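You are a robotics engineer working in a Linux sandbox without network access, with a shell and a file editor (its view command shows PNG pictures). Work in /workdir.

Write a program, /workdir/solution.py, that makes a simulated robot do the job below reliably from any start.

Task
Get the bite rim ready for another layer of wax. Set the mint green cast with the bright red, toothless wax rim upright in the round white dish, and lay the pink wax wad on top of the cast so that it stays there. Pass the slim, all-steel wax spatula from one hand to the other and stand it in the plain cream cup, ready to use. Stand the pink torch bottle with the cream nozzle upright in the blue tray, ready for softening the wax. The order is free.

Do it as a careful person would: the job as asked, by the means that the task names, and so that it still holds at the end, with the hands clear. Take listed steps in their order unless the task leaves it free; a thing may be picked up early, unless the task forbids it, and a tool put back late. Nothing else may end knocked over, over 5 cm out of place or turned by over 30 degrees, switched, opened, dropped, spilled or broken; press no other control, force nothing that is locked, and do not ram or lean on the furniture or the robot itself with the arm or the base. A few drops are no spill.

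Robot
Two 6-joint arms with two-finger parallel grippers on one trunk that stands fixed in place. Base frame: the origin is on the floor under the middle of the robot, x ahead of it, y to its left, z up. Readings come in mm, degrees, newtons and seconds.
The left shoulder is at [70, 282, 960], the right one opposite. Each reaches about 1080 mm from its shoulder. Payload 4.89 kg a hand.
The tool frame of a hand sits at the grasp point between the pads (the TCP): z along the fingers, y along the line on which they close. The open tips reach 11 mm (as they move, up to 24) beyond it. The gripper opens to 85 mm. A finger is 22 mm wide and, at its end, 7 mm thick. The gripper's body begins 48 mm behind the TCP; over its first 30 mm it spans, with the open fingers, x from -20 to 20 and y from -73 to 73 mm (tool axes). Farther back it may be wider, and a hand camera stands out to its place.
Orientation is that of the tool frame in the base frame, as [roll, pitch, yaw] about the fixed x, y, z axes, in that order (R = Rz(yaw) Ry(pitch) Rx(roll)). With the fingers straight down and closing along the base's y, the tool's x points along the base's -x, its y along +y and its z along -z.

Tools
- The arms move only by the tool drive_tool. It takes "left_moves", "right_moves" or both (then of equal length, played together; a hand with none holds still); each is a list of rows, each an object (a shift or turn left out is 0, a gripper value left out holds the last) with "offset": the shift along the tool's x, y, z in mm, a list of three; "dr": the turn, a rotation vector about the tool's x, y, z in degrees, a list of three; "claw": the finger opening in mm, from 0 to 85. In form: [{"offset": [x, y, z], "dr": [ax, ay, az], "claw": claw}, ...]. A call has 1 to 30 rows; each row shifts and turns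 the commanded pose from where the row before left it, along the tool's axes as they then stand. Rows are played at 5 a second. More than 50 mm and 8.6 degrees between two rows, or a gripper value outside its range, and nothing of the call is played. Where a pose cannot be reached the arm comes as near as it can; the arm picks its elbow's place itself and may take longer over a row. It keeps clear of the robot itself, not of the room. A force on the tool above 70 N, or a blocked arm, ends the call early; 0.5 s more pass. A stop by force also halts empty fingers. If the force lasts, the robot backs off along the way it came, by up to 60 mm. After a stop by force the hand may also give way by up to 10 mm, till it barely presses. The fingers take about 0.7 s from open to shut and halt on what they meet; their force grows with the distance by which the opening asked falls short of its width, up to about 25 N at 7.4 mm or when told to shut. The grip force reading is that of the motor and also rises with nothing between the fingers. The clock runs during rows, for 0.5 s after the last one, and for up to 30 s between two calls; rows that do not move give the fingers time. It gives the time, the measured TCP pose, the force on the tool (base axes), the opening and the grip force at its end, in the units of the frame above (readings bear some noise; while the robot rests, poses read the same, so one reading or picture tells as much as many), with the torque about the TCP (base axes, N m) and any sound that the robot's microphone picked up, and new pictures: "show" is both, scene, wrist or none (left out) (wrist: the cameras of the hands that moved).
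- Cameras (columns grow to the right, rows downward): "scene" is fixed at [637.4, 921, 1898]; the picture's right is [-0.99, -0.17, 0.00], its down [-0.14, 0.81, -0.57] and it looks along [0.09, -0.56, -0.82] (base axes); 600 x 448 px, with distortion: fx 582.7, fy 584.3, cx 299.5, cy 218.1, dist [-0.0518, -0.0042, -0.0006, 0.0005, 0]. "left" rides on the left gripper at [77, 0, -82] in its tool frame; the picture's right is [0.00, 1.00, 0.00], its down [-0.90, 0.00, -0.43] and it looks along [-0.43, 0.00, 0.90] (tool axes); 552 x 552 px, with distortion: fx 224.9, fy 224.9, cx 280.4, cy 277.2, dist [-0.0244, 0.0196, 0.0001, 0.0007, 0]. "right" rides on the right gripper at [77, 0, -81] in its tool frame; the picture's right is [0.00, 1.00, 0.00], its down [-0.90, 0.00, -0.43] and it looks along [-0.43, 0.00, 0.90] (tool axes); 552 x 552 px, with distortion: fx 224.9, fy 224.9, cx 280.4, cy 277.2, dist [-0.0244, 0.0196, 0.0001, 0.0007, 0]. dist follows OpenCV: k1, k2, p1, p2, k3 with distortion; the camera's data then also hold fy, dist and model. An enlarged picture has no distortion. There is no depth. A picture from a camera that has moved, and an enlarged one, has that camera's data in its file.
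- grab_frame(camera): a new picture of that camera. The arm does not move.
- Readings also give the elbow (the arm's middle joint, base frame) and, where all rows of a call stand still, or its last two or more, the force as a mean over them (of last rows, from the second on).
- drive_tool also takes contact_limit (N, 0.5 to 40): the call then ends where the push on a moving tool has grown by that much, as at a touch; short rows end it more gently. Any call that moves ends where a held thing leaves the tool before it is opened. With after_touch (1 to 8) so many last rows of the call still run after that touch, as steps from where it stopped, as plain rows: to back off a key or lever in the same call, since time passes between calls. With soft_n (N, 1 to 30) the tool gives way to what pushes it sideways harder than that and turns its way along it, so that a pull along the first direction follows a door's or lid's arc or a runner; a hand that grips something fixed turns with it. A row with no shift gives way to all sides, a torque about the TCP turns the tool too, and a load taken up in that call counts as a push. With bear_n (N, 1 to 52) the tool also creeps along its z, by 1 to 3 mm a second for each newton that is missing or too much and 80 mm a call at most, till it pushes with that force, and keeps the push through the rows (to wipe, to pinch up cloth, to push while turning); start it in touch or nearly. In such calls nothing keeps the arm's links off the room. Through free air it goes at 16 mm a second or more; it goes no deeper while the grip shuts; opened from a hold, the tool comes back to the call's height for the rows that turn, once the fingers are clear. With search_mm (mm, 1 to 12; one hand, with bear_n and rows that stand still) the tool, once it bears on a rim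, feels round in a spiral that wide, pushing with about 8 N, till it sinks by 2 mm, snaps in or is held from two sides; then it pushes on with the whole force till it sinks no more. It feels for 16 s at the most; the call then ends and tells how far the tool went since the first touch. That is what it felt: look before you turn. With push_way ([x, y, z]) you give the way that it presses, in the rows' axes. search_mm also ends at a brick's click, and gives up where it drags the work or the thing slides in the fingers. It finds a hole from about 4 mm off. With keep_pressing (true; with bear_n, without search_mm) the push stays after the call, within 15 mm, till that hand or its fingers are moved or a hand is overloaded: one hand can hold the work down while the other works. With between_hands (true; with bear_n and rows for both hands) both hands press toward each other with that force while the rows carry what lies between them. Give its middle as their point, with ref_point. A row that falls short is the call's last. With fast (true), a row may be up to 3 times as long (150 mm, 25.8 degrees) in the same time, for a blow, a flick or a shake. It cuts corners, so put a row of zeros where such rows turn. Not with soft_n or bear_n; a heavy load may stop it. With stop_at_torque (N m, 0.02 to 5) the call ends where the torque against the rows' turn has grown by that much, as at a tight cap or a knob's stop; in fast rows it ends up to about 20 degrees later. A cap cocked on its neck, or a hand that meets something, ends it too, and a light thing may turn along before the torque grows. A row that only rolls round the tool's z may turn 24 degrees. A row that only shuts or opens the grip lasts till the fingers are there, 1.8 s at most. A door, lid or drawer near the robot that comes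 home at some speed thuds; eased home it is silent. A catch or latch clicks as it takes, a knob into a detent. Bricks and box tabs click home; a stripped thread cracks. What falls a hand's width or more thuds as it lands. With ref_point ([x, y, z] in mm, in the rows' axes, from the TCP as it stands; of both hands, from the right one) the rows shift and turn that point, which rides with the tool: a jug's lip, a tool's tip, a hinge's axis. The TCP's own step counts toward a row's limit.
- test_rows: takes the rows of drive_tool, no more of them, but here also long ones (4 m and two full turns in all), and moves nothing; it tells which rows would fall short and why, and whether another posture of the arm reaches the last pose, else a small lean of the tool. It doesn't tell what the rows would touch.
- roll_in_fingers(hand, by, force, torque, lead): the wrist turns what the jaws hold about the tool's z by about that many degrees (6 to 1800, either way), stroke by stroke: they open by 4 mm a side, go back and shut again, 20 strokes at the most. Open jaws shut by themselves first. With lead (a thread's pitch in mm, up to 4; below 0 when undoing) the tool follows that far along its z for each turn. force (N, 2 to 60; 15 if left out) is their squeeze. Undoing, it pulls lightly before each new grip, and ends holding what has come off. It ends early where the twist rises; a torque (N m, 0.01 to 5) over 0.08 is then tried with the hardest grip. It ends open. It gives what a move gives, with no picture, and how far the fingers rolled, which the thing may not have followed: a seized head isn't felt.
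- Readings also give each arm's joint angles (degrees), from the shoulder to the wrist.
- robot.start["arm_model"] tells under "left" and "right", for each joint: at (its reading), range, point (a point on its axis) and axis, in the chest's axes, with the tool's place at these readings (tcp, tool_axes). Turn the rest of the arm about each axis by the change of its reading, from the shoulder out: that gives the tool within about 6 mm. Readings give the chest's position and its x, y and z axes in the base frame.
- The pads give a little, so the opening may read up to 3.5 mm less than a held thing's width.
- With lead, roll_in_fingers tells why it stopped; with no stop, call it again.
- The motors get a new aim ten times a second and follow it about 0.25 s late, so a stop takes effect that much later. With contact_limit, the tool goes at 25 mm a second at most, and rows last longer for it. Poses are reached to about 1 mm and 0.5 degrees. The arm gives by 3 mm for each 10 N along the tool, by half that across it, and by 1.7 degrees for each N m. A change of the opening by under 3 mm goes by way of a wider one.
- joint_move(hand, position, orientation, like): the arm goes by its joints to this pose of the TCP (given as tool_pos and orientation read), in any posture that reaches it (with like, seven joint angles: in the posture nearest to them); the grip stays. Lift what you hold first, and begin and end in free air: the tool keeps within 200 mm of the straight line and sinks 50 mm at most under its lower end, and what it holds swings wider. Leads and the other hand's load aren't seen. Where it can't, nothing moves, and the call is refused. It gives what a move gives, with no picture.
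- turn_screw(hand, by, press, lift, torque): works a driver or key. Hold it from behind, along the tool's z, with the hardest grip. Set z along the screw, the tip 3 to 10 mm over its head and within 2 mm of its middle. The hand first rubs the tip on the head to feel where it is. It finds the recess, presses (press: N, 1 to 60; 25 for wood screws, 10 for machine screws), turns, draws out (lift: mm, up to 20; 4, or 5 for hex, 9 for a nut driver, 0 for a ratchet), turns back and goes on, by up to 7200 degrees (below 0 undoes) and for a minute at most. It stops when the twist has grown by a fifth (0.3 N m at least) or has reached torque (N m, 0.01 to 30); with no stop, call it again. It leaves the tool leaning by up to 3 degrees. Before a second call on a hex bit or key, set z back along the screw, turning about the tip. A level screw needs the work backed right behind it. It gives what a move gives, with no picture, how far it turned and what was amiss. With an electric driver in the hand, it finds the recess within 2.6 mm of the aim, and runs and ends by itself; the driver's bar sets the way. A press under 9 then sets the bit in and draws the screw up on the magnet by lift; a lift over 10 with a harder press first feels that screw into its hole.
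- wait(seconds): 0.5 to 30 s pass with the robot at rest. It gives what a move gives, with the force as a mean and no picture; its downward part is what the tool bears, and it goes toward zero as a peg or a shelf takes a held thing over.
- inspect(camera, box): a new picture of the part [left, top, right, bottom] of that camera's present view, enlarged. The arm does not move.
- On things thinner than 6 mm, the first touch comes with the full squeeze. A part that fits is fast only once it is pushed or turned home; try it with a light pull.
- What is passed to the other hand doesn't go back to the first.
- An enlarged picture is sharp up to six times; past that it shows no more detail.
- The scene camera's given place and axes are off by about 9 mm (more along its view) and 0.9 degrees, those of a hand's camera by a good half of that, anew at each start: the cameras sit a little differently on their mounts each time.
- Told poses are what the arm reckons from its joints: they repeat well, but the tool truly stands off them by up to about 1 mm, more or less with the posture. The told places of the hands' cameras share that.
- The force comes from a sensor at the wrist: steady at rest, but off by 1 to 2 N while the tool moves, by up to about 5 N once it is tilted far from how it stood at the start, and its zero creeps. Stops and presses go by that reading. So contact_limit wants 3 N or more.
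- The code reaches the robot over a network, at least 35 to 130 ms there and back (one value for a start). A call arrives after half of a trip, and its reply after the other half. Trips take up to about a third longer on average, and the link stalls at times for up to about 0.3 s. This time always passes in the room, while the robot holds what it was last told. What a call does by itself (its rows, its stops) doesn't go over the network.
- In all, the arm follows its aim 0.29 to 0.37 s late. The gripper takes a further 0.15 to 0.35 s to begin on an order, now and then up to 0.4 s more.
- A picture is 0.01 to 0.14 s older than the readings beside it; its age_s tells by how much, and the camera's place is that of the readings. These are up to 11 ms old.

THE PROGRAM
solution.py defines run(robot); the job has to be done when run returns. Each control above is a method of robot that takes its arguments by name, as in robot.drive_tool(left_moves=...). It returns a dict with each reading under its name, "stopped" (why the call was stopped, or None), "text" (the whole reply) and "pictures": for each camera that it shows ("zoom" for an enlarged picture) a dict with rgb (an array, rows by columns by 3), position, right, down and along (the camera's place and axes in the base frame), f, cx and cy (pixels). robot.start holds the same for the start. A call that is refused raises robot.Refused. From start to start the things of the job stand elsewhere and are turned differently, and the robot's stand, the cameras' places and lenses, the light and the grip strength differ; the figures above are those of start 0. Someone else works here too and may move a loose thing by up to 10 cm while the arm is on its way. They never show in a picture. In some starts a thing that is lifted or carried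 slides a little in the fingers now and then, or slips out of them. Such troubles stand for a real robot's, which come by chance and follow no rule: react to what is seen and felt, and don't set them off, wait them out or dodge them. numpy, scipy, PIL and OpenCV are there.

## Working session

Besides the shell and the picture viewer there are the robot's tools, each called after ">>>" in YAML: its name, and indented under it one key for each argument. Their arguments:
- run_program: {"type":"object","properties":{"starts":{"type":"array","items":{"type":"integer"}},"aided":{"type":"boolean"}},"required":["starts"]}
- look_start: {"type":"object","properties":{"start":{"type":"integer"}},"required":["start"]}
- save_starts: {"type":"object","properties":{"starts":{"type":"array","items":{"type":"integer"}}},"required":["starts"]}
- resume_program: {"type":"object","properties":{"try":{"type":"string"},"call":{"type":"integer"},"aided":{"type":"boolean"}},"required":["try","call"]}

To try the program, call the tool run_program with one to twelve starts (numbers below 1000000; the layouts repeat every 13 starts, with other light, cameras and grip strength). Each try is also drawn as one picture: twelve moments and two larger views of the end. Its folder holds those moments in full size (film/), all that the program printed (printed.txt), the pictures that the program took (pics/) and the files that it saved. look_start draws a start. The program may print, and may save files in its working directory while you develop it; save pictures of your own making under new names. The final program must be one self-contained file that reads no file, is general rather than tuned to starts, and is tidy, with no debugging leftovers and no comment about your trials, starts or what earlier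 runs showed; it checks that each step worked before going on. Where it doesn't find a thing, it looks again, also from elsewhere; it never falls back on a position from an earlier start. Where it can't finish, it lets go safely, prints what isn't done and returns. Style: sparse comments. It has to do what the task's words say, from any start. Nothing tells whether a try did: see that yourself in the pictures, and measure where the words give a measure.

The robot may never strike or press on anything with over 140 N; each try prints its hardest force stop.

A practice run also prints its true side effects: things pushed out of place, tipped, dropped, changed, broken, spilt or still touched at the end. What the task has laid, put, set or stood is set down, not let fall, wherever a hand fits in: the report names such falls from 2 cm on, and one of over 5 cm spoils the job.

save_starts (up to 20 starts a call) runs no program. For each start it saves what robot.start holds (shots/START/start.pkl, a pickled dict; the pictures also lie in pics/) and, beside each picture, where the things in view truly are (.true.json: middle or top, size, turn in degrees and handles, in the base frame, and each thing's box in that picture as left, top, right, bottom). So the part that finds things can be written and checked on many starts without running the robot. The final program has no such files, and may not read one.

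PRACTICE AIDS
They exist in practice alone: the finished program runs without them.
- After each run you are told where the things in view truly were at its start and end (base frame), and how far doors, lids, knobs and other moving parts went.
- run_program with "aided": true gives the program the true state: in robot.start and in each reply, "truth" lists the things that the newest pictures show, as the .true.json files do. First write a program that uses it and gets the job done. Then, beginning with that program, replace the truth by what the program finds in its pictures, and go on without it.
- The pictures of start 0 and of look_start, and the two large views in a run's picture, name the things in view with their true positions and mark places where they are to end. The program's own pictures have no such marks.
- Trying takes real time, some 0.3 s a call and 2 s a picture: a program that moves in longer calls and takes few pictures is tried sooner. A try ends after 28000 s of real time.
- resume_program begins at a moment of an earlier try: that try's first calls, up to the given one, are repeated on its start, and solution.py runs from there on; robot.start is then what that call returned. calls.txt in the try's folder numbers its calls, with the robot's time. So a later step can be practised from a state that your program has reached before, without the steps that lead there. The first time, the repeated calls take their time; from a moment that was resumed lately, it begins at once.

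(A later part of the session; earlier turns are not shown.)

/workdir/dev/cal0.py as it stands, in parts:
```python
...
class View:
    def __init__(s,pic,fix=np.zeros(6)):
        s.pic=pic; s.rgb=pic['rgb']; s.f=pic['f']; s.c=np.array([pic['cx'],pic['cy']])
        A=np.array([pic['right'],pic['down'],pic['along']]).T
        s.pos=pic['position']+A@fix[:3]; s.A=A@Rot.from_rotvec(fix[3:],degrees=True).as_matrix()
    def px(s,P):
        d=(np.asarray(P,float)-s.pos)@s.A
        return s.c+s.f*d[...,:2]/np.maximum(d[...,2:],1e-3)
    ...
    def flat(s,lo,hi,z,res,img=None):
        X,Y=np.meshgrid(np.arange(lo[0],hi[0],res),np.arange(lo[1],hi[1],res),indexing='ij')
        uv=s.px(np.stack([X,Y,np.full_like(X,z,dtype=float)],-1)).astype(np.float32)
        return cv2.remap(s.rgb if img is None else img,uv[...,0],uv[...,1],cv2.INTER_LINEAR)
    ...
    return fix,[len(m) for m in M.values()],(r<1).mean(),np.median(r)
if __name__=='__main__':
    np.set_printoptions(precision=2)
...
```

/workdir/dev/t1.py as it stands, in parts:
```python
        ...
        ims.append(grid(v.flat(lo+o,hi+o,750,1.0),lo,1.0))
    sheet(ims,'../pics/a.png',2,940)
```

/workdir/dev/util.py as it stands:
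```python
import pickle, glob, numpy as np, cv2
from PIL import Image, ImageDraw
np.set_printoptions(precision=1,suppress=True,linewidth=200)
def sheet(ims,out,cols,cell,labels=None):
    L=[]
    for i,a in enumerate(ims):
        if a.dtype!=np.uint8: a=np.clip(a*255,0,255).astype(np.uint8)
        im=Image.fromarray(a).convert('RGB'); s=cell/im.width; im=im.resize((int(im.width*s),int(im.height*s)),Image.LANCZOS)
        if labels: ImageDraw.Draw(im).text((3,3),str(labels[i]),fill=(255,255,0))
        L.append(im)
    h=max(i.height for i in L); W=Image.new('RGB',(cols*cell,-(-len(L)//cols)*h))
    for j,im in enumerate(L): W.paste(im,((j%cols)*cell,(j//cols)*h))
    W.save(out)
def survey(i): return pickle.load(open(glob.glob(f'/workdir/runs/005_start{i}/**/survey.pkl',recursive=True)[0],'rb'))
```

```bash
cd /workdir/dev; cat > t3.py <<'EOF'
from cal0 import *
import json
C=pickle.load(open('cal.pkl','rb'))
def load(f):
    p=json.load(open(f+'.json')); p={k:(np.array(v) if isinstance(v,list) else v) for k,v in p.items()}
    p['rgb']=np.array(Image.open(f+'.png').convert('RGB')); return p
if __name__=='__main__':
    fs=['../runs/002_start0/pics/006_zoom']+[f'../runs/003_start0/pics/{n}_zoom' for n in('058','063','069','074','077')]
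    V=[View(load(f),C[0,'left']) for f in fs]
    # voxel carving by class, cast frame u (front) v (left)
    r=0.5; U,W,Z=np.meshgrid(np.arange(-38,38,r),np.arange(-38,38,r),np.arange(0,36,r),indexing='ij')
    a=np.radians(1); P=np.stack([892+U*np.cos(a)-W*np.sin(a),110+U*np.sin(a)+W*np.cos(a),751+Z],-1)
    inside=np.ones(U.shape,bool); cols=[]
    for v in V:
        im=cv2.GaussianBlur(v.rgb,(0,0),1).astype(float)+5; A=np.log(im[...,0]/im[...,1]); B=np.log(im[...,2]/im[...,1])
        m=((A>0.42)&(B>-0.2))|((A<-0.16)&(B>-0.2))
        m=cv2.morphologyEx(m.astype(np.uint8),cv2.MORPH_OPEN,np.ones((5,5)))
        m=cv2.morphologyEx(m,cv2.MORPH_CLOSE,np.ones((11,11)))
        from scipy import ndimage as ni
        m=ni.binary_fill_holes(m)
        uv=np.clip(v.px(P).round().astype(int),0,551); inside&=m[uv[...,1],uv[...,0]]
    ims=[];lab=[]
    def g(im):
        im=cv2.resize(im,None,fx=1,fy=1).copy(); n=im.shape[0]
        for k in range(-30,31,10):
            q=int((k+38)/76*n); im[q,::2]=(255,255,0); im[::2,q]=(255,255,0); cv2.putText(im,str(k),(0,q),0,0.35,(0,0,0),1); cv2.putText(im,str(k),(q,10),0,0.35,(0,0,0),1)
        return im
    for vi,z in ((4,31),(5,31),(0,31),(1,0),(3,0),(2,0),(1,19),(4,19),(5,19),(3,19),(0,17),(5,17)):
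        ims.append(g(V[vi].flat([854,72],[930,148],751+z,0.2))); lab.append(f'      v{vi} z{z}')
    sheet(ims,'../pics/a.png',4,380,lab)
    for z in (1,5,10,15,20,25,30):
        m=inside[:,:,int(z/r)]; print(z,'u',U[:,:,0][m].min(),U[:,:,0][m].max(),'v',W[:,:,0][m].min(),W[:,:,0][m].max())
EOF
python3 t3.py
```

```text
Traceback (most recent call last):
  File "/workdir/dev/t3.py", line 9, in <module>
    V=[View(load(f),C[0,'left']) for f in fs]
            ~~~~^^^
  File "/workdir/dev/t3.py", line 5, in load
    p=json.load(open(f+'.json')); p={k:(np.array(v) if isinstance(v,list) else v) for k,v in p.items()}
                ~~~~^^^^^^^^^^^
FileNotFoundError: [Errno 2] No such file or directory: '../runs/003_start0/pics/069_zoom.json'
```

View /workdir/pics/a.png

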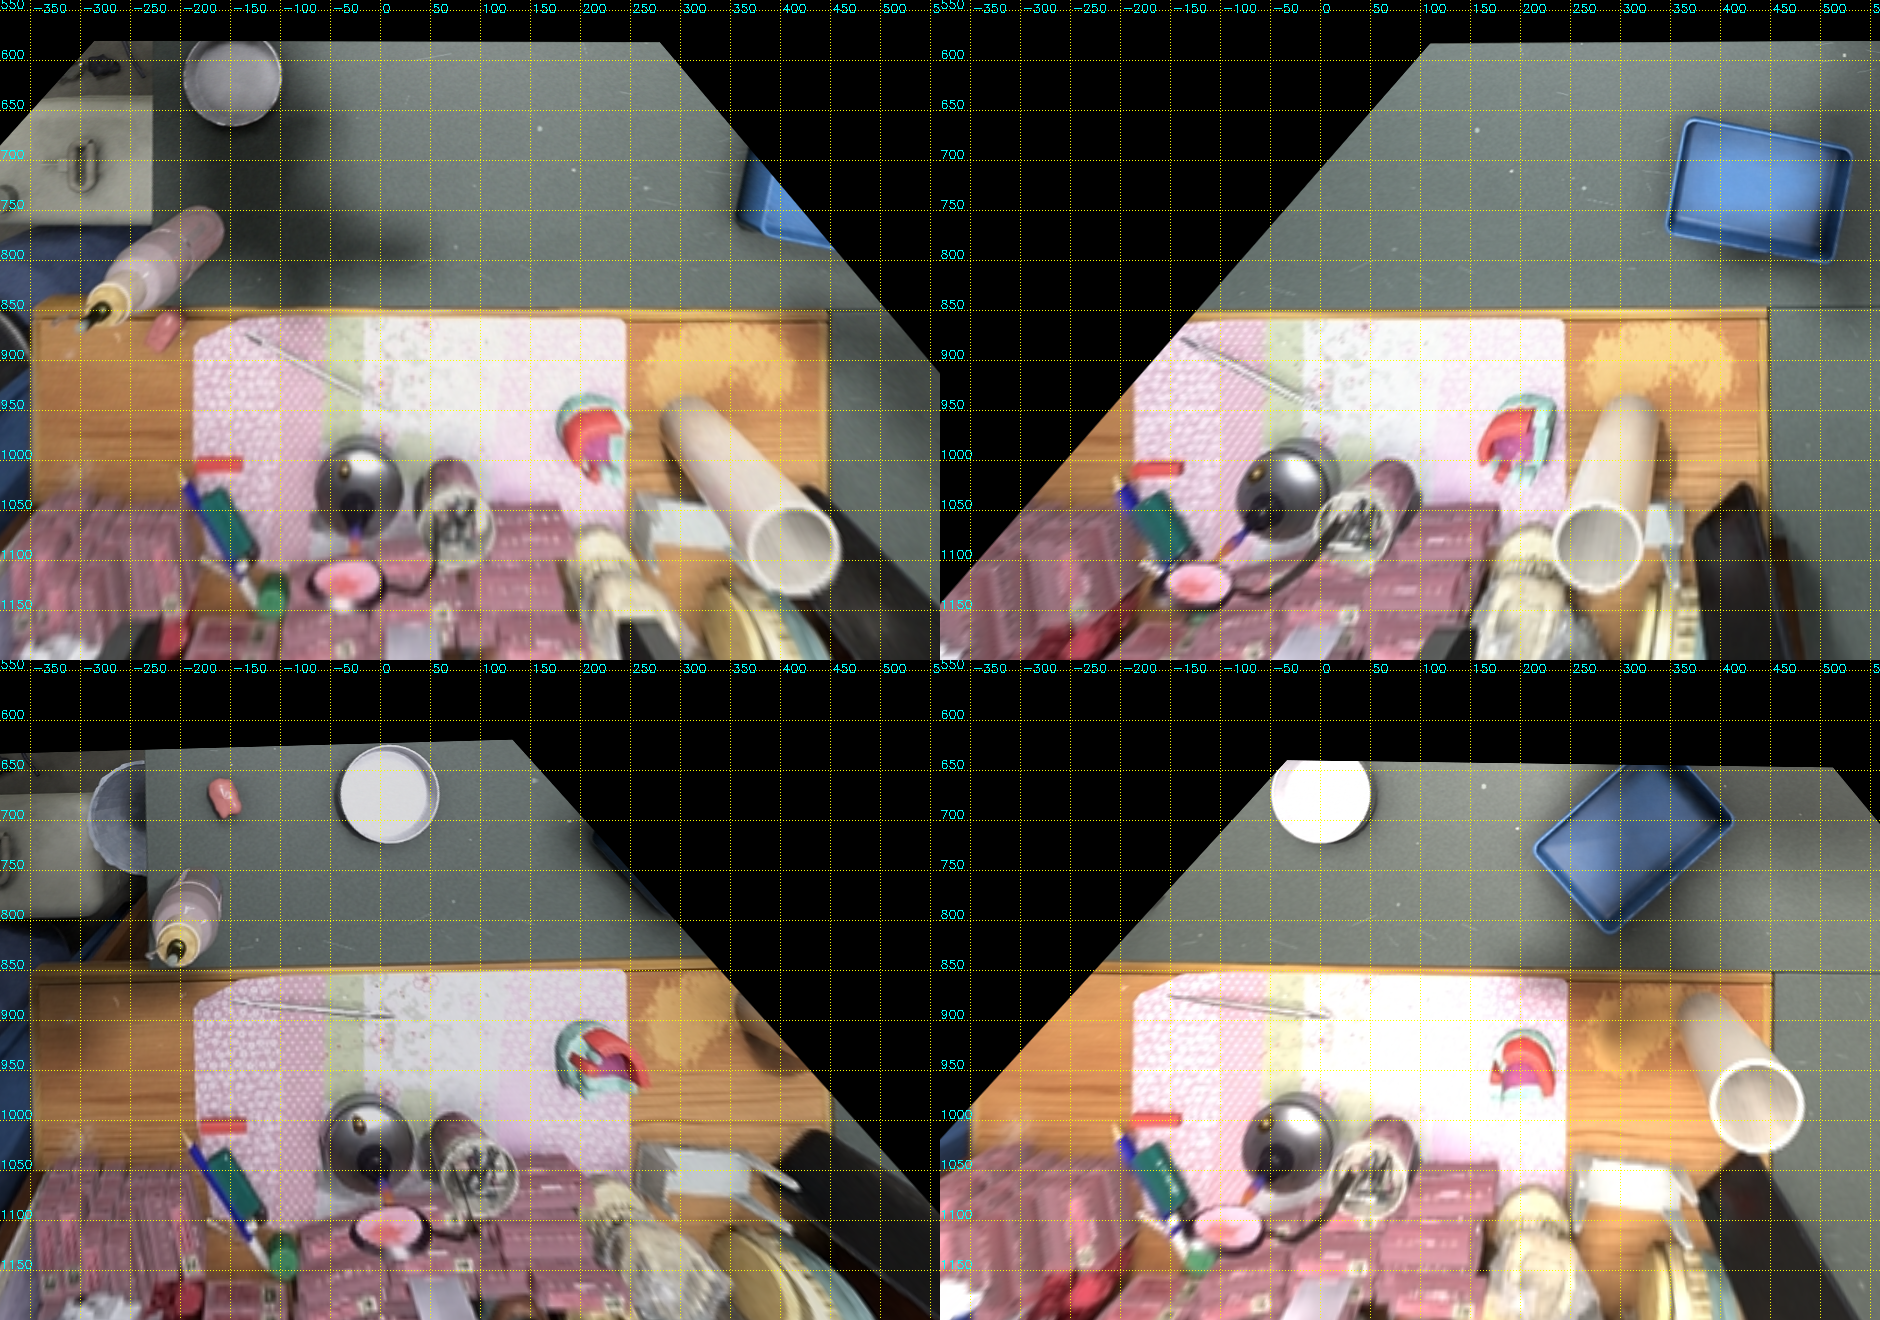

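```bash
cd /workdir/dev; ls ../runs/003_start0/pics | grep zoom.png | tr '\n' ' '; sed -i "s/'069'/'068'/" t3.py; python3 t3.py
```

```text
006_zoom.png 008_zoom.png 011_zoom.png 013_zoom.png 058_zoom.png 063_zoom.png 068_zoom.png 074_zoom.png 077_zoom.png 082_zoom.png 087_zoom.png 1 u -29.0 28.5 v -34.0 28.5
5 u -29.0 29.5 v -35.0 30.0
10 u -29.0 30.0 v -35.5 29.5
15 u -29.0 30.5 v -35.0 28.0
20 u -28.5 29.5 v -34.5 27.0
25 u -27.0 29.5 v -33.5 26.0
30 u -24.5 27.5 v -32.5 24.0
```

View /workdir/pics/a.png

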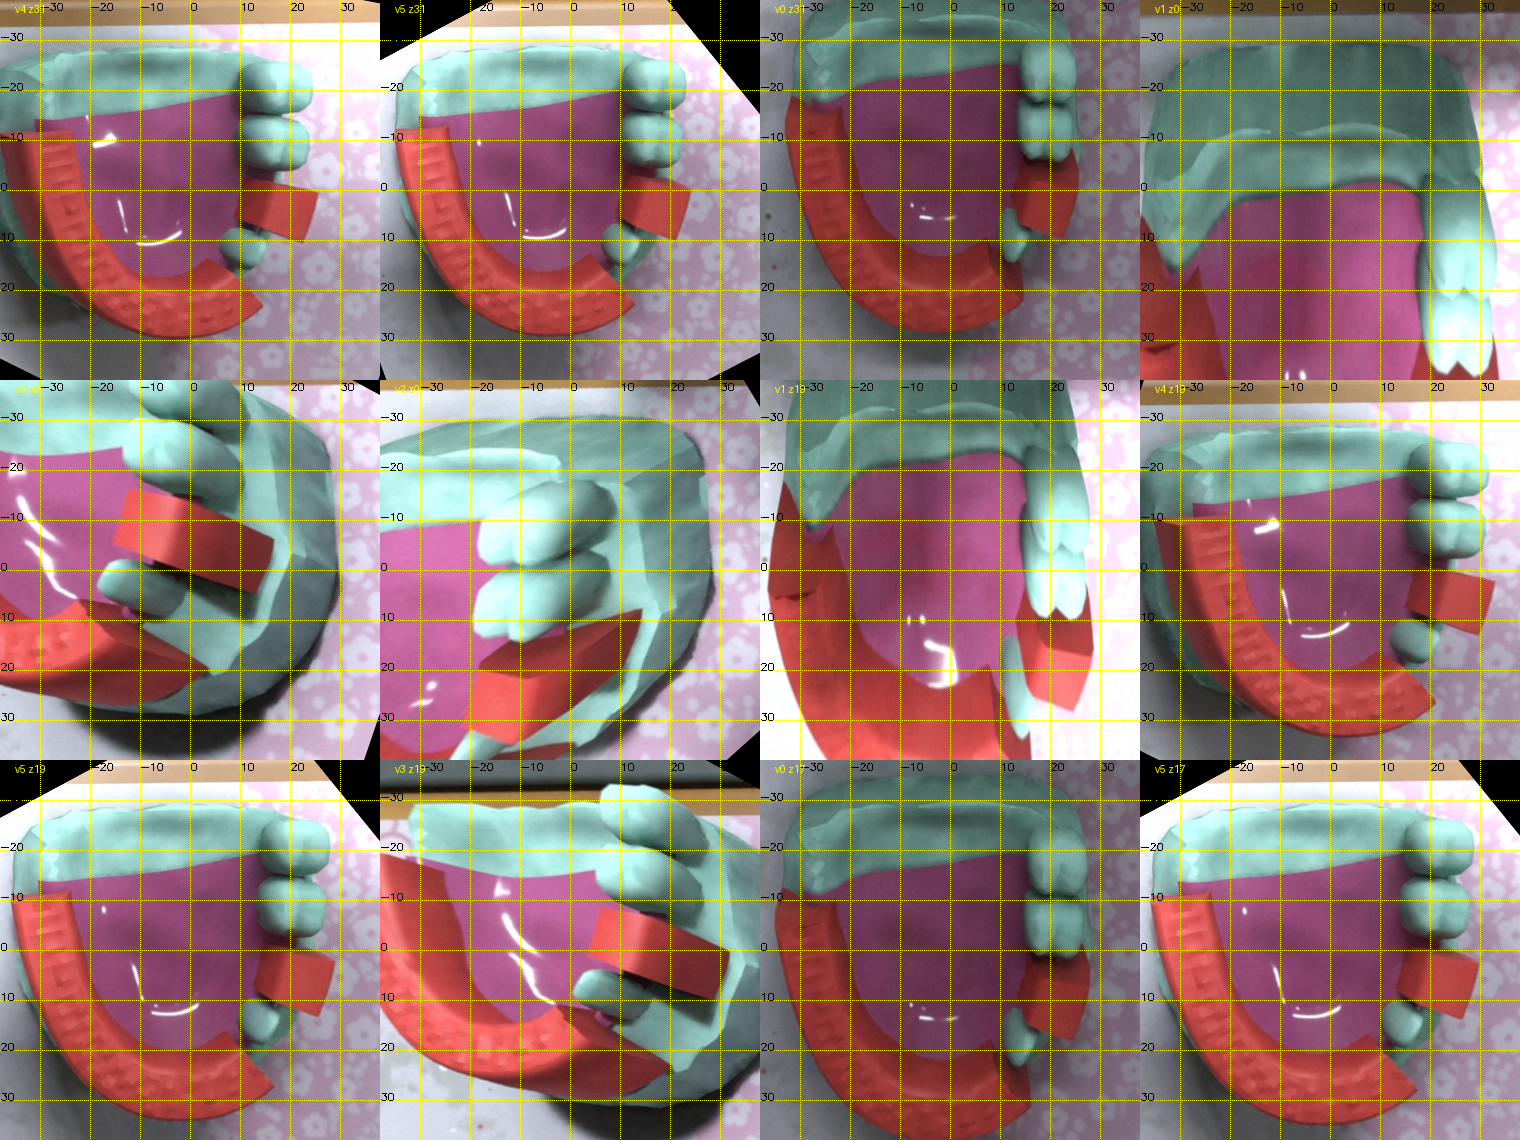

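```bash
mkdir -p /workdir/src; cd /workdir/src; cat > 00_head.py <<'EOF'
"""Set out a bite rim for its next layer of wax: cast, wax wad, spatula and torch.

Lengths are in mm and angles in degrees, in the base frame.
A tool pose is [x, y, z, yaw, tilt, lean]; with tilt and lean 0 the fingers point down.
A thing's place is [x, y, z of its foot, yaw].
"""
import itertools
from collections import namedtuple

import cv2
import numpy as np
from scipy import ndimage
from scipy.optimize import least_squares, minimize
from scipy.spatial.transform import Rotation

TOP = 750.0
DOWN = np.diag([-1.0, 1.0, -1.0])

# Upright prisms: half length, half width, corner radius, height.
SIZE = {
    "cast": (8, 8, 26, 31),
    "wad": (9, 2, 11, 20),
    "spatula": (80, 0, 3, 6),
    "torch": (0, 0, 26, 149),
    "dish": (0, 0, 47, 16),
    "cup": (0, 0, 34, 95),
    "tray": (72, 47, 8, 30),
}

# What stands at the back of the bench, from the middle of the wooden board's front edge:
# x, y, half depth, half width, corner radius, bottom, top.
FURNITURE = np.array([
    [165, -69, 0, 0, 44, 0, 40],        # spirit lamp
    [172, -55, 0, 20, 22, 0, 95],       # its flame and the spoon above
    [170, 25, 0, 0, 34, 0, 62],         # tin of burs
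    [152, -209, 6, 24, 0, 0, 6],        # wax strip
    [200, -215, 45, 45, 0, 0, 14],      # pens and lighter
    [285, 0, 100, 400, 0, 0, 42],       # front row of cases
    [315, 0, 100, 400, 0, 0, 400],      # piles behind them
    [213, 370, 0, 0, 48, 0, 160],       # phone
    [282, 0, 100, 420, 0, 212, 900],    # shelf with its notes
    [285, 400, 100, 20, 0, 0, 900],     # its side walls
    [285, -440, 100, 60, 0, 0, 900],
], float)


class Trouble(Exception):
    """A step did not work; the hands are to be cleared and the step tried afresh."""


def wrap(angle, period=360):
    return (angle + period / 2) % period - period / 2


def heading(yaw):
    yaw = np.radians(yaw)
    return np.stack([np.cos(yaw), np.sin(yaw), np.zeros_like(yaw)], -1)


def turned(points, yaw):
    return np.asarray(points, float) @ Rotation.from_euler("z", yaw, degrees=True).as_matrix().T


def ramp(x, zero, one):
    return np.clip((x - zero) / (one - zero), 0, 1)


def distance_to_prisms(points, prisms):
    """Signed distance to the nearest of the prisms [x, y, yaw, half x, half y, radius, bottom, top]."""
    nearest = np.full(points.shape[:-1], np.inf)
    for x, y, yaw, half_x, half_y, radius, bottom, top in prisms:
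        c, s, _ = heading(yaw)
        dx, dy, z = points[..., 0] - x, points[..., 1] - y, points[..., 2]
        u, v = np.abs(c * dx + s * dy) - half_x, np.abs(c * dy - s * dx) - half_y
        side = np.hypot(np.maximum(u, 0), np.maximum(v, 0)) + np.minimum(np.maximum(u, v), 0) - radius
        rise = np.maximum(z - top, bottom - z)
        gap = np.hypot(np.maximum(side, 0), np.maximum(rise, 0)) + np.minimum(np.maximum(side, rise), 0)
        nearest = np.minimum(nearest, gap)
    return nearest


def furniture(bench):
    return [(bench[0] + x, bench[1] + y, 0, hx, hy, r, TOP + z0 if z0 else 0, TOP + z1)
            for x, y, hx, hy, r, z0, z1 in FURNITURE]


def on_worktop(xy, bench, margin):
    """Whether the points lie on the free part of the table or the board."""
    x, y = xy[..., 0] - bench[0], xy[..., 1] - bench[1]
    table = (x > margin - 280) & (x < 10) & (y > margin - 280) & (y < 620)
    board = (x > 0) & (y > margin - 400) & (y < 520) & (x < 185)
    foot = np.concatenate([xy[..., :2], np.full(x.shape + (1,), TOP + 2)], -1)
    return (table | board) & (distance_to_prisms(foot, furniture(bench)) > margin)


def tip_reach(opening):
    """How far the finger tips stand beyond the TCP."""
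    return np.interp(opening, [0, 20, 40, 60, 85], [24.7, 25, 23.5, 20, 12])


def hand_spheres(opening):
    """The gripper as spheres [x, y, z, radius] in the tool frame; the twelve of the fingers come first."""
    tip, y = tip_reach(opening), opening / 2
    crank_y, crank_z = np.interp(opening, [0, 85], [50, 62]), np.interp(opening, [0, 85], [-66, -88])
    quarter = [(7, y + 4, tip - 4, 4.5), (4, y + 7, tip - 14, 8), (4, y + 7, tip - 28, 8),
               (6, y + 6, tip - 46, 12), (6, y + 20, tip - 52, 15), (6, crank_y, crank_z + 16, 15),
               (6, crank_y, crank_z, 16), (1, 17, -69, 21)]
    paired = [(sx * x, sy * y, z, r) for x, y, z, r in quarter for sx in (1, -1) for sy in (1, -1)]
    body = [(0, 0, z, 42) for z in (-115, -155, -195)] + [(0, 0, -255, 50)]
    box = [(-42, 0, -95, 20), (-42, 0, -113, 20)]
    camera = [(55, 0, -108, 10), (82, 0, -95, 21)]
    return np.array(paired + body + box + camera, float)
EOF
cat > 10_vision.py <<'EOF'


# ---------------------------------------------------------------- seeing

class View:
    """An undistorted picture with its camera; fix is the camera's error in place and angle."""

    def __init__(self, picture, fix, blockers=()):
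        self.picture = picture
        axes = np.array([picture["right"], picture["down"], picture["along"]], float).T
        self.eye = picture["position"] + axes @ fix[:3]
        self.axes = axes @ Rotation.from_rotvec(fix[3:], degrees=True).as_matrix()
        self.f, self.centre = picture["f"], np.array([picture["cx"], picture["cy"]])
        self.blockers, self.maps = blockers, {}

    def pixel(self, points):
        seen = (np.asarray(points, float) - self.eye) @ self.axes
        return self.centre + self.f * seen[..., :2] / np.maximum(seen[..., 2:], 1.0)

    def point(self, pixels, z):
        rays = np.concatenate([(pixels - self.centre) / self.f, np.ones((len(pixels), 1))], 1) @ self.axes.T
        return self.eye + rays * (z - self.eye[2]) / rays[:, 2:]

    def map(self, name):
        """Per pixel: a log brightness, or how well it fits a colour (0 to 1); NaN where the robot hides it."""
        if not self.maps:
            log = np.log(cv2.GaussianBlur(self.picture["rgb"].astype(np.float32), (0, 0), 0.8) + 6)
            hidden = np.zeros(log.shape[:2], np.uint8)
            circle = heading(np.arange(0, 360, 30))
            ball = np.concatenate([circle, np.roll(circle, 1, 1), np.roll(circle, 2, 1)])
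            for *centre, radius in self.blockers:
                if (centre - self.eye) @ self.axes[:, 2] > radius + 8:
                    outline = self.pixel(centre + ball * (radius + 2))
                    cv2.fillConvexPoly(hidden, cv2.convexHull(np.int32(outline)), 1)
            log[hidden > 0] = np.nan
            self.maps = {"a": log[..., 0] - log[..., 1], "b": log[..., 2] - log[..., 1],
                         "green": log[..., 1].copy(), "pale": log.min(2)}
        if name not in self.maps:
            self.maps[name] = COLOURS[name](self.maps["a"], self.maps["b"]).astype(np.float32)
        return self.maps[name]

    def flat(self, name, grid, offset):
        """The map sampled at the grid's places, shifted by offset (z from the floor)."""
        frame = np.array([grid.across, grid.along, np.append(grid.corner, 0) + offset - self.eye]) @ self.axes
        lens = np.array([[self.f, 0, self.centre[0]], [0, self.f, self.centre[1]], [0, 0, 1]])
        return cv2.warpPerspective(self.map(name), lens @ frame.T, grid.shape[::-1],
                                   flags=cv2.INTER_LINEAR | cv2.WARP_INVERSE_MAP, borderValue=np.nan)


class Grid:
    """Level places around a centre; the row number grows along yaw."""

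    def __init__(self, centre, half, step, yaw=0.0):
        count = np.ceil(np.broadcast_to(half, 2) / step).astype(int)
        self.shape, self.step = tuple(2 * count + 1), step
        self.along, self.across = step * heading(yaw), step * heading(yaw + 90)
        self.corner = centre[:2] - (count[0] * self.along + count[1] * self.across)[:2]

    def place(self, row, column):
        return self.corner + np.multiply.outer(row, self.along[:2]) + np.multiply.outer(column, self.across[:2])

    def places(self):
        return self.place(*np.indices(self.shape))

    def peaks(self, score, count, apart):
        score = np.nan_to_num(score, nan=-9)
        rows, columns = np.nonzero((score == ndimage.maximum_filter(score, int(2 * apart / self.step) | 1))
                                   & (score > 0))
        found = []
        for i in np.argsort(-score[rows, columns]):
            place = self.place(rows[i], columns[i])
            if all(np.linalg.norm(place - other) > apart for other, _ in found):
                found.append((place, float(score[rows[i], columns[i]])))
            if len(found) == count:
                break
        return found


# a = log(red / green), b = log(blue / green)
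COLOURS = {
    "red": lambda a, b: ramp(a, 0.25, 0.5) * ramp(b / np.maximum(a, 0.1), 0.4, 0.25) * ramp(b, -0.3, -0.17),
    "magenta": lambda a, b: ramp(a, 0.18, 0.35) * ramp(b / np.maximum(a, 0.1), 0.22, 0.38),
    "mint": lambda a, b: ramp(a, -0.07, -0.17) * ramp(b, 0.15, 0.05),
    "blue": lambda a, b: ramp(b - a, 0.2, 0.35) * ramp(b, 0.08, 0.16),
    "wax": lambda a, b: (ramp(a, 0.08, 0.22) * ramp(b / np.maximum(a, 0.1), 0.3, 0.15)
                         * ramp(b / np.maximum(a, 0.1), -0.7, -0.35)),
    "rose": lambda a, b: ramp(a, -0.01, 0.07) * ramp(a, 0.6, 0.4) * ramp(b, -0.15, -0.06),
    "cream": lambda a, b: ramp(a, -0.04, 0.0) * ramp(a, 0.3, 0.18) * ramp(b, 0.02, -0.02) * ramp(b, -0.28, -0.17),
    "wood": lambda a, b: ramp(b, -0.1, -0.22) * ramp(a, -0.02, 0.06),
    "table": lambda a, b: ramp(a, 0.02, -0.03) * ramp(a, -0.26, -0.18) * ramp(np.abs(b + 0.02), 0.16, 0.09),
}


def outline(half_x, half_y, radius):
    ring = heading(np.arange(9, 360, 18))[:, :2]
    return ring * radius + np.sign(ring) * [half_x, half_y]


def slices(colour, polygon, bottom, top, taper=1.0, step=2.5):
    count = int(np.ceil((top - bottom) / step)) + 1
    return [(z, colour, np.array(polygon, float) * k)
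            for z, k in zip(np.linspace(bottom, top, count), np.linspace(1, taper, count))]


def mirrored(half):
    return half + [(x, -y) for x, y in reversed(half)]


CAST_BASE = mirrored([(-29.5, 18), (-26, 27), (-18, 30.5), (-2, 31.5), (10, 28.5), (20, 21.5), (27, 10), (29.5, 2)])
CAST_RIM = [(-12, -31), (0, -29.5), (10, -26.5), (20, -20), (27, -11), (29, -2), (28, 6), (23, 15),
            (14, 6), (17, -3), (15, -10), (9, -17), (0, -20), (-13, -22)]

# Level slices (height, colour, outline), to be painted from the bottom up.
MODELS = {name: sorted(parts, key=lambda part: part[0]) for name, parts in {
    "cast": slices("mint", CAST_BASE, 0, 10, 0.98)
    + slices("mint", mirrored([(-29, 18), (-25, 26), (-12, 28), (8, 22), (20, 10)]), 12, 17, 0.97)
    + slices("magenta", [(-13, -25), (-20, 14), (10, 14), (19, 3), (19, -8), (8, -20)], 17.1, 17.1)
    + slices("red", CAST_RIM, 13, 30.5)
    + slices("red", [(-3, 15), (0, 27), (10, 24), (7, 13)], 14, 30.5)
    + slices("mint", outline(5, 0, 6) + [-15, 20], 18, 28)
    + slices("mint", outline(0, 0, 4) + [11, 14], 18, 28),
    "wad": [(z, "wax", outline(9, 2, 11 - inset)) for z, inset in
            ((0.5, 5), (2, 2.5), (5, 0.8), (8, 0), (12, 0), (15, 0.8), (18, 2.5), (19.5, 5))],
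    "tray": slices("blue", outline(70, 45, 8), 0, 30, 1.03, 10),
    "torch": slices("rose", outline(0, 0, 25), 1, 84, step=8) + slices("rose", outline(0, 0, 25), 85, 102, 0.7, 4)
    + slices("cream", outline(0, 0, 14), 104, 118, step=4) + slices("wood", outline(0, 0, 12), 120, 124, 0.8),
}.items()}
SYMMETRY = {"cast": 360, "wad": 180, "tray": 180, "spatula": 180, "torch": 0, "dish": 0, "cup": 0}
RINGS = {"dish": (46, 16), "cup": (31.7, 95)}
SURE = {"cast": 0.45, "wad": 0.55, "tray": 0.6, "torch": 0.4, "dish": 0.5, "cup": 0.5, "spatula": 0.45}


class Painter:
    """Paints a thing's model over a patch of a view and says how well the colours agree."""

    def __init__(self, view, name, place):
        self.view, model = view, MODELS[name]
        self.colours = sorted({colour for _, colour, _ in model})
        self.points = np.concatenate([np.column_stack([polygon, np.full(len(polygon), z)]) for z, _, polygon in model])
        ends = np.cumsum([len(polygon) for _, _, polygon in model])
        self.parts = [(end - len(polygon), end, self.colours.index(colour) + 1)
                      for end, (_, colour, polygon) in zip(ends, model)]
        radius = np.hypot(self.points[:, 0], self.points[:, 1]).max() + 22
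        box = view.pixel(place[:3] + np.array(list(itertools.product(
            (-radius, radius), (-radius, radius), (0, self.points[:, 2].max())))))
        size = view.picture["rgb"].shape[1::-1]
        self.origin, end = np.clip(box.min(0), -100, size), np.clip(box.max(0), 0, np.add(size, 100))
        self.scale = 150 / max(np.sqrt(np.prod(np.maximum(end - self.origin, 1))), 75)
        self.shape = tuple(np.maximum((end - self.origin) * self.scale, 2).astype(int))[::-1]
        shrink = np.array([[self.scale, 0, -self.scale * self.origin[0]], [0, self.scale, -self.scale * self.origin[1]]])
        self.maps = np.array([np.zeros(self.shape, np.float32)] + [
            cv2.warpAffine(view.map(colour), shrink, self.shape[::-1], borderValue=np.nan) for colour in self.colours])
        self.seen = ~np.isnan(self.maps[1])
        self.gain = np.nan_to_num(2 * self.maps - 1)
        self.gain[0] = 0

    def labels(self, place):
        pixels = (self.view.pixel(turned(self.points, place[3]) + place[:3]) - self.origin) * self.scale
        pixels = np.int32(np.clip(pixels, -2000, 2000) * 16)
        labels = np.zeros(self.shape, np.uint8)
        for start, end, label in self.parts:
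            cv2.fillPoly(labels, [pixels[start:end]], label, shift=4)
        return labels

    def agreement(self, place):
        return float(np.take_along_axis(self.gain, self.labels(place)[None], 0).sum())

    def score(self, place):
        labels = self.labels(place)
        inside = labels > 0
        if (inside & self.seen).sum() < 0.5 * inside.sum() + 10:
            return 0.0
        around = (cv2.dilate(labels, np.ones((13, 13))) > 0) & (cv2.dilate(labels, np.ones((5, 5))) == 0) & self.seen
        parts = [((labels == i) & self.seen, self.maps[i]) for i in range(1, len(self.maps))]
        fit = np.average([fits[part].mean() if part.any() else 0 for part, fits in parts],
                         weights=[np.sqrt(part.sum()) for part, _ in parts])
        spill = max(parts, key=lambda pair: pair[0].sum())[1][around].mean() if around.any() else 0
        return float(fit * (1 - 0.7 * spill))


def settle(cost, start, steps):
    """The nearby minimum of cost; only the entries with a step are changed."""
    free = np.diag(np.array(steps, float))[np.nonzero(steps)]
    simplex = np.vstack([np.zeros(len(free)), np.eye(len(free))])
    for size in (1.0, -0.4):
        start = start + minimize(lambda x: cost(start + x @ free), simplex[0], method="Nelder-Mead", options={
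            "initial_simplex": size * simplex, "xatol": 0.04, "fatol": np.inf, "maxfev": 120}).x @ free
    return start


def fit_model(view, name, place):
    painter = Painter(view, name, place)
    if SYMMETRY[name]:
        place = max((np.append(place[:3], yaw) for yaw in np.arange(0, SYMMETRY[name], 15)), key=painter.agreement)
    place = settle(lambda p: -painter.agreement(p), place, [4, 4, 0, 12 if SYMMETRY[name] else 0])
    return place, painter.score(place)


def mean_seen(layers, least=0.5):
    """The mean over the layers that are not hidden; it counts for less where many are."""
    layers = np.array(layers)
    return np.nansum(layers, 0) / np.maximum((~np.isnan(layers)).sum(0), least * len(layers))


def blob_score(view, name, grid, z):
    def ring(colour, radius, height, count=8):
        return mean_seen([view.flat(colour, grid, radius * way + [0, 0, z + height])
                          for way in heading(np.arange(count) * 360 / count)], 0.7)

    if name == "cast":
        return np.sqrt(ring("red", 20, 26, 16) * ring("mint", 26, 10, 16)) * (0.3 + ring("magenta", 6, 17))
    if name == "wad":
        return (ring("wax", 3, 10, 4) + ring("wax", 9, 10)) / 2 - ring("wax", 29, 10, 12)
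    if name == "tray":
        return sum(ring("blue", radius, 15, 16) for radius in (25, 50, 62)) / 3
    body = sum(ring("rose", 20, height) for height in (3, 30, 60, 85)) / 4
    return body * (0.3 + ring("wood", 8, 122) + ring("cream", 10, 111)) * (1.2 - ring("rose", 40, 0, 12))


def ring_score(view, name, grid, z):
    """How clearly a bright rim of the thing's radius shows at the thing's height."""
    radius, height = RINGS[name]
    layers = []
    for way in heading(np.arange(0, 360, 9)):
        inner, rim, outer = (view.flat("pale", grid, (radius + d) * way + [0, 0, z + height]) for d in (-3.5, 0, 3))
        layer = np.clip((rim - outer) / 0.15, -0.5, 1) + 0.1 * np.clip(rim - outer, 0, 1)
        layers.append(layer if name == "dish" else (layer + np.clip((rim - inner) / 0.1, -0.5, 1)) / 2)
    return mean_seen(layers, 0.45 if name == "dish" else 0.7)


def fit_ring(view, name, place):
    for half, step in ((6, 1.0), (1.5, 0.25)):
        grid = Grid(place, half, step)
        score = ndimage.gaussian_filter(ring_score(view, name, grid, place[2]), 0.5 / step)
        place = np.append(grid.place(*np.unravel_index(score.argmax(), score.shape)), [place[2], 0])
    wall = [turned([RINGS[name][0] * 0.85, 0, h * RINGS[name][1]], yaw) for yaw in range(0, 360, 30) for h in (0.2, 0.5, 0.8)]
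    spot = Grid(place, 0, 1.0)
    foreign = mean_seen([sum(view.flat(colour, spot, point + [0, 0, place[2]]) for colour in ("table", "wood", "blue"))
                         for point in wall], 0.1)
    return place, float(score.max() * (1 - foreign[0, 0]))


def line_score(view, grid, z):
    """How clearly a slim rod of the spatula's length lies along the grid's rows."""
    def span(mm):
        return int(mm / grid.step) | 1

    bright = view.flat("green", grid, [0, 0, z + 3])
    hidden = np.isnan(bright)
    bright = cv2.blur(np.nan_to_num(bright, nan=5), (1, span(12)))
    ridge = sum(cv2.morphologyEx(bright, kind, np.ones((1, span(8)))) for kind in (cv2.MORPH_BLACKHAT, cv2.MORPH_TOPHAT))
    ridge = np.clip(cv2.blur(ridge, (span(4), 1)) / 0.16, 0, 1) * (1 - np.nan_to_num(view.flat("wood", grid, [0, 0, z + 3])))
    ridge[cv2.dilate(np.uint8(hidden), np.ones((span(12), span(8)))) > 0] = 0
    rod, longer = (cv2.blur(ridge, (1, span(length)), borderType=cv2.BORDER_CONSTANT) for length in (163, 215))
    beyond = (215 * longer - 163 * rod) / 52
    flanks = (np.roll(rod, span(9), 1) + np.roll(rod, -span(9), 1)) / 2
    return rod - 0.6 * beyond - 0.6 * flanks


def best_line(view, centre, half, step, yaws, z, allowed):
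    best = (None, 0.0)
    for yaw in yaws:
        grid = Grid(centre, np.add(half, (115, 14)), step, yaw)
        for xy, score in grid.peaks(line_score(view, grid, z), 4, 20):
            if score > best[1] and allowed(xy):
                best = np.append(xy, [z, yaw]), score
    return best


def detect(view, name, bench, centre, half, z=TOP):
    """The best place for the thing within half (one or two lengths) of centre, and its score."""
    def allowed(xy):
        return on_worktop(xy, bench, 2 if name in ("spatula", "wad") else 15) & (np.abs(xy - centre[:2]) <= half).all(-1)

    if name == "spatula":
        place, score = best_line(view, centre, np.linalg.norm(np.broadcast_to(half, 2)), 1.5, np.arange(0, 180, 2.0), z, allowed)
        if place is None:
            return None, 0.0
        return best_line(view, place, (15, 4), 0.5, place[3] + np.arange(-2.5, 2.6, 0.5), z, allowed)
    grid = Grid(centre, half, 2.0 if name in RINGS else 3.0)
    score = (ring_score if name in RINGS else blob_score)(view, name, grid, z)
    peaks = grid.peaks(np.where(allowed(grid.places()), score, 0), 3, 30)
    fit = fit_ring if name in RINGS else fit_model
    fits = [fit(view, name, np.append(xy, [z, 0])) for xy, value in peaks if value > 0.5 * peaks[0][1]]
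    return max(fits, key=lambda pair: pair[1], default=(None, 0.0))


def find_bench(views):
    """The middle of the wooden board's front edge, and how well the views bear it out."""
    grid = Grid(np.array([780.0, 0.0]), (260, 300), 3.0)

    def band(colour, xs, ys):
        return mean_seen([view.flat(colour, grid, [x, y, TOP]) for view in views for x in xs for y in ys], 0.3)

    edge = np.arange(-260, 400, 30)
    front = band("wood", [5], edge) * band("table", [-5, -30], edge)
    depth = np.arange(15, 150, 15)
    ends = (band("wood", depth, [394, 380]) * band("table", depth, [406, 420])
            + band("wood", depth, [-394, -380]) * (1 - band("wood", depth, [-406, -420]))) / 2
    score = ndimage.gaussian_filter(front * (0.2 + ends), 1)
    return grid.place(*np.unravel_index(score.argmax(), score.shape)), float(score.max())


def matching_pixels(first, second, grid):
    """Pairs of pixels that show the same spot of the worktop."""
    patch, shift = 18, 32
    pictures, valid = [], 1
    for view in (first, second):
        flat = view.flat("green", grid, [0, 0, TOP + 1])
        valid = valid & cv2.erode(np.uint8(~np.isnan(flat)), np.ones((2 * patch + 5,) * 2))
        flat = np.nan_to_num(flat, nan=5)
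        pictures.append(cv2.GaussianBlur(flat, (0, 0), 1) - cv2.GaussianBlur(flat, (0, 0), 6))
    reach = patch + shift
    mask = np.pad(valid[reach:-reach, reach:-reach], reach)
    corners = cv2.goodFeaturesToTrack(pictures[0], 300, 0.02, 12, mask=mask, blockSize=15)
    pairs = []
    for x, y in [] if corners is None else corners.reshape(-1, 2).astype(int):
        match = cv2.matchTemplate(pictures[1][y - reach:y + reach + 1, x - reach:x + reach + 1],
                                  pictures[0][y - patch:y + patch + 1, x - patch:x + patch + 1], cv2.TM_CCOEFF_NORMED)
        i, j = np.unravel_index(match.argmax(), match.shape)
        if match[i, j] > 0.8 and 0 < min(i, j) and max(i, j) < 2 * shift:
            di, dj = ((p - q) / (2 * (p + q - 2 * m) - 1e-9) for p, m, q in (match[i - 1:i + 2, j], match[i, j - 1:j + 2]))
            spots = grid.place(y, x), grid.place(y + i + di - shift, x + j + dj - shift)
            pairs.append([view.pixel(np.append(spot, TOP + 1)) for view, spot in zip((first, second), spots)])
    return np.array(pairs).reshape(-1, 2, 2)


def calibrate(views, centre):
    """The camera error that makes its views of the worktop agree, and the fewest agreeing spots of any view."""
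    grid = Grid(centre, (130, 210), 0.6)
    fix = np.zeros(6)
    for _ in range(2):
        fixed = [View(view.picture, fix, view.blockers) for view in views]
        pairs = {(i, j): matching_pixels(fixed[i], fixed[j], grid)
                 for i, j in itertools.combinations(range(len(views)), 2)}

        def gaps(x):
            cameras = [View(view.picture, x) for view in views]
            return [(cameras[i].point(pixels[:, 0], TOP + 1) - cameras[j].point(pixels[:, 1], TOP + 1))[:, :2]
                    for (i, j), pixels in pairs.items()]

        for scale in (3, 0.4):
            fix = least_squares(lambda x: np.r_[np.concatenate(gaps(x)).ravel(), x[:3] / 10, x[3:]], fix,
                                loss="cauchy", f_scale=scale).x
    agree = {pair: (np.linalg.norm(gap, axis=1) < 1).sum() for pair, gap in zip(pairs, gaps(fix))}
    return fix, min(sum(count for pair, count in agree.items() if i in pair) for i in range(len(views)))
EOF
cd ../dev; cat > lib.py <<'EOF'
import glob,os,sys
from util import *
src=''.join(open(f).read() for f in sorted(glob.glob('/workdir/src/[0-8]*.py')))
open('/tmp/sol_lib.py','w').write(src); sys.path.insert(0,'/tmp')
from sol_lib import *
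NAMES={'cast':'mint cast with wax rim','dish':'white plastic dish','spatula':'steel wax spatula','cup':'instrument cup','torch':'alcohol torch bottle','tray':'finished tray','wad':'pink wax wad'}
def true_place(T,n):
    t=T[NAMES[n]]; c=t.get('centre',t.get('top'))
    return np.array([c[0],c[1],t['foot_top_z'][0] if 'foot_top_z' in t else 750,t['yaw']+{'cast':-90,'wad':90}.get(n,0)],float)
def own_blockers(pic,opening=85):
    A=np.array([pic['right'],pic['down'],pic['along']]).T
    Ct=np.array([[0,1,0],[-.9029,0,-.4298],[-.4298,0,.9029]]).T
    R=A@Ct.T; p=pic['position']-R@[77,0,-82]
    S=hand_spheres(opening); return np.column_stack([p+S[:,:3]@R.T,S[:,3]])
EOF
cat > t4.py <<'EOF'
from lib import *
import time,sys
C=pickle.load(open('cal.pkl','rb'))
names=sys.argv[1].split(',')
for i in range(12):
    d=survey(i); tb=d['off'][:2]+[850,50]
    V={k:View(p,C[i,'left' if k[0]=='l' else 'right'],own_blockers(p)) for k,p in d['pics'].items()}
    if 'bench' in names:
        t=time.time(); b,s=find_bench([View(V[k].picture,np.zeros(6),V[k].blockers) for k in('right1','left1')]); print(i,'bench',b-tb,round(s,2),round(time.time()-t,1))
    for n in names:
        if n=='bench': continue
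        out=[]; t=time.time()
        for k in ('right0','right1','left0','left1')+(('leftc1','rightc0','rightc2') if n in('cast','spatula') else ()):
            if n=='spatula' and k[0]=='l' or n=='spatula' and k=='right0': continue
            p,s=detect(V[k],n,tb,tb+([-40,100] if n!='spatula' else [60,-120]),(240,520) if n!='spatula' else (100,150))
            if p is None: out.append('   --  '); continue
            e=p-true_place(d['truth'],n); e[3]=wrap(e[3],SYMMETRY[n]) if SYMMETRY[n] else 0
            out.append(f'{s:.2f}({e[0]:.0f},{e[1]:.0f},{e[3]:.0f})' if np.hypot(*e[:2])<20 else f'{s:.2f} X')
        print(i,n,' '.join(o.ljust(16) for o in out),round(time.time()-t,1))
EOF
python3 t4.py bench,cast,wad,tray 2>&1 | sort -k2,2 -s
```

```text
0 bench [ 8. -2.] 0.22 0.3
1 bench [-5.  4.] 0.62 0.2
2 bench [-5.  1.] 0.7 0.2
3 bench [-6.  2.] 0.16 0.2
4 bench [-3. 13.] 0.67 0.2
5 bench [-4.  5.] 0.4 0.3
6 bench [-4. -2.] 0.31 0.2
7 bench [-12.   4.] 0.62 0.2
8 bench [-1. 11.] 0.38 0.2
9 bench [-2.  2.] 0.27 0.2
10 bench [-3.  0.] 0.43 0.2
11 bench [5. 6.] 0.57 0.2
0 cast 0.07 X           0.66(-1,3,4)     0.63(4,1,1)      0.65(3,-2,-1)    0.86(-0,-0,1)    0.87(-0,2,2)     0.88(-0,2,0)     1.0
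1 cast 0.13 X           0.58(4,-4,-1)    0.62(1,-7,-2)    0.64(-0,-3,-2)   0.84(6,1,-2)     0.79(4,-2,-0)    0.86(4,-1,-1)    1.1
2 cast 0.14 X           0.60(3,-1,-6)    0.42(-5,-12,-95) 0.60(-4,-7,-0)   0.85(3,-0,-3)    0.87(1,1,1)      0.89(1,1,-1)     1.0
3 cast 0.65(2,2,0)      0.67(2,1,-2)     0.52(3,-1,-1)    0.53(3,-0,-2)    0.61(2,2,-3)     0.86(1,2,-2)     0.88(2,-0,1)     1.0
4 cast 0.00 X           0.60(3,-3,-2)    0.00 X           0.67(3,-3,1)     0.84(-0,-3,1)    0.77(2,-2,-1)    0.00 X           0.8
5 cast 0.61(5,-6,1)     0.60(7,-1,1)     0.56(1,-3,4)     0.56(-3,-2,2)    0.83(-2,2,2)     0.87(3,1,-0)     0.84(2,-1,1)     1.0
6 cast 0.70(-5,6,2)     0.70(-8,1,4)     0.56(1,-5,1)     0.55(-1,-2,-1)   0.00(6,1,3)      0.81(-3,1,2)     0.00(-3,-1,2)    1.0
7 cast 0.58(-1,2,1)     0.60(-2,1,3)     0.00 X           0.54(-1,-3,-0)   0.86(-1,1,4)     0.84(-0,3,0)     0.00(-0,1,1)     1.1
8 cast 0.00 X           0.58(-4,6,-2)    0.67(4,-4,-1)    0.65(0,-3,-1)    0.86(1,4,-4)     0.83(-1,2,-2)    0.87(0,1,2)      0.7
9 cast 0.02 X           0.60(-1,-0,3)    0.64(0,4,2)      0.60(2,2,3)      0.84(-1,3,1)     0.80(-1,1,-1)    0.78(-1,1,2)     0.8
10 cast 0.64(-2,3,-0)    0.59(-1,0,-7)    0.08 X           0.42(15,11,5)    0.86(-4,-2,1)    0.86(-1,-0,0)    0.87(0,-1,-2)    0.9
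11 cast 0.51(-12,10,3)   0.54(-16,-3,3)   0.60(-0,-2,4)    0.57(0,-2,4)     0.00(1,1,4)      0.57(-8,3,6)     0.00(-8,-1,7)    0.9
0 tray 0.00(1,8,-3)     0.77 X           0.99(-2,2,-0)    0.99(-4,-1,1)    0.6
1 tray 0.00 X           0.77 X           1.00(0,-1,-1)    1.00(1,4,-2)     0.5
2 tray 0.00(6,4,-1)     0.74 X           0.99(2,-4,-2)    0.99(2,1,-3)     0.6
3 tray 0.78 X           0.67 X           0.94(-0,1,-0)    0.96(-1,2,-0)    0.6
4 tray 0.99(1,1,-0)     0.75 X           0.99(-1,-3,0)    0.99(-0,-3,1)    0.4
5 tray 0.00(7,-2,0)     0.72 X           0.99(-1,3,-1)    0.99(-4,2,0)     0.5
6 tray 0.68 X           0.77 X           0.99(1,-0,-1)    0.99(0,4,-1)     0.6
7 tray 0.99(-2,3,0)     0.99(-3,1,0)     1.00(-2,-2,-0)   0.99(-3,-4,-0)   0.5
8 tray 0.88 X           0.72 X           0.99(1,2,-0)     1.00(-2,2,-1)    0.5
9 tray 0.98(-0,1,0)     0.97(0,1,1)      0.99(0,2,0)      0.99(1,0,0)      0.3
10 tray 0.98(-1,2,-1)    0.98(-1,3,-2)    0.99(-3,10,3)    0.96(-6,0,4)     0.5
11 tray 0.99(-16,3,3)    0.49 X           1.00(1,-1,0)     0.99(1,-3,1)     0.5
0 wad 0.92(-1,1,0)     0.89(-2,-0,0)    0.88(3,-1,6)     0.90(4,-5,4)     0.5
1 wad 0.93(2,-1,1)     0.94(4,0,-1)     0.97(-7,-2,-3)   0.96(-9,5,-4)    0.5
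2 wad 0.88(2,1,-2)     0.90(2,4,-1)     0.96(-6,-2,-4)   0.96(-7,5,-5)    0.5
3 wad 0.92(-1,0,-3)    0.94(-1,-1,-3)   0.96(-3,-2,15)   0.96(-5,0,5)     0.4
4 wad 0.89(-2,-0,6)    0.89(-2,1,-3)    0.55 X           0.70 X           0.3
5 wad 0.84(2,-1,2)     0.81(3,2,-2)     0.96(-3,-3,-1)   0.96(-5,-3,-2)   0.5
6 wad 0.97(-0,-3,-2)   0.96(0,-5,-2)    0.98(-5,-2,-7)   0.70 X           0.5
7 wad 0.98(-1,0,-1)    0.97(-1,-1,-0)   0.95(1,-4,-2)    0.70 X           0.5
8 wad 0.92(-1,3,1)     0.90(-4,1,-0)    0.95(-2,-5,-5)   0.96(-6,-2,-6)   0.3
9 wad 0.88(9,0,-35)    0.87(3,1,-7)     0.86(6,10,-2)    0.92(9,1,17)     0.4
10 wad 0.91(0,-1,1)     0.92(0,-1,2)     0.80 X           0.53 X           0.4
11 wad 0.75(-1,-7,3)    0.88(-1,-14,2)   0.93(5,-1,-0)    0.71 X           0.4
```

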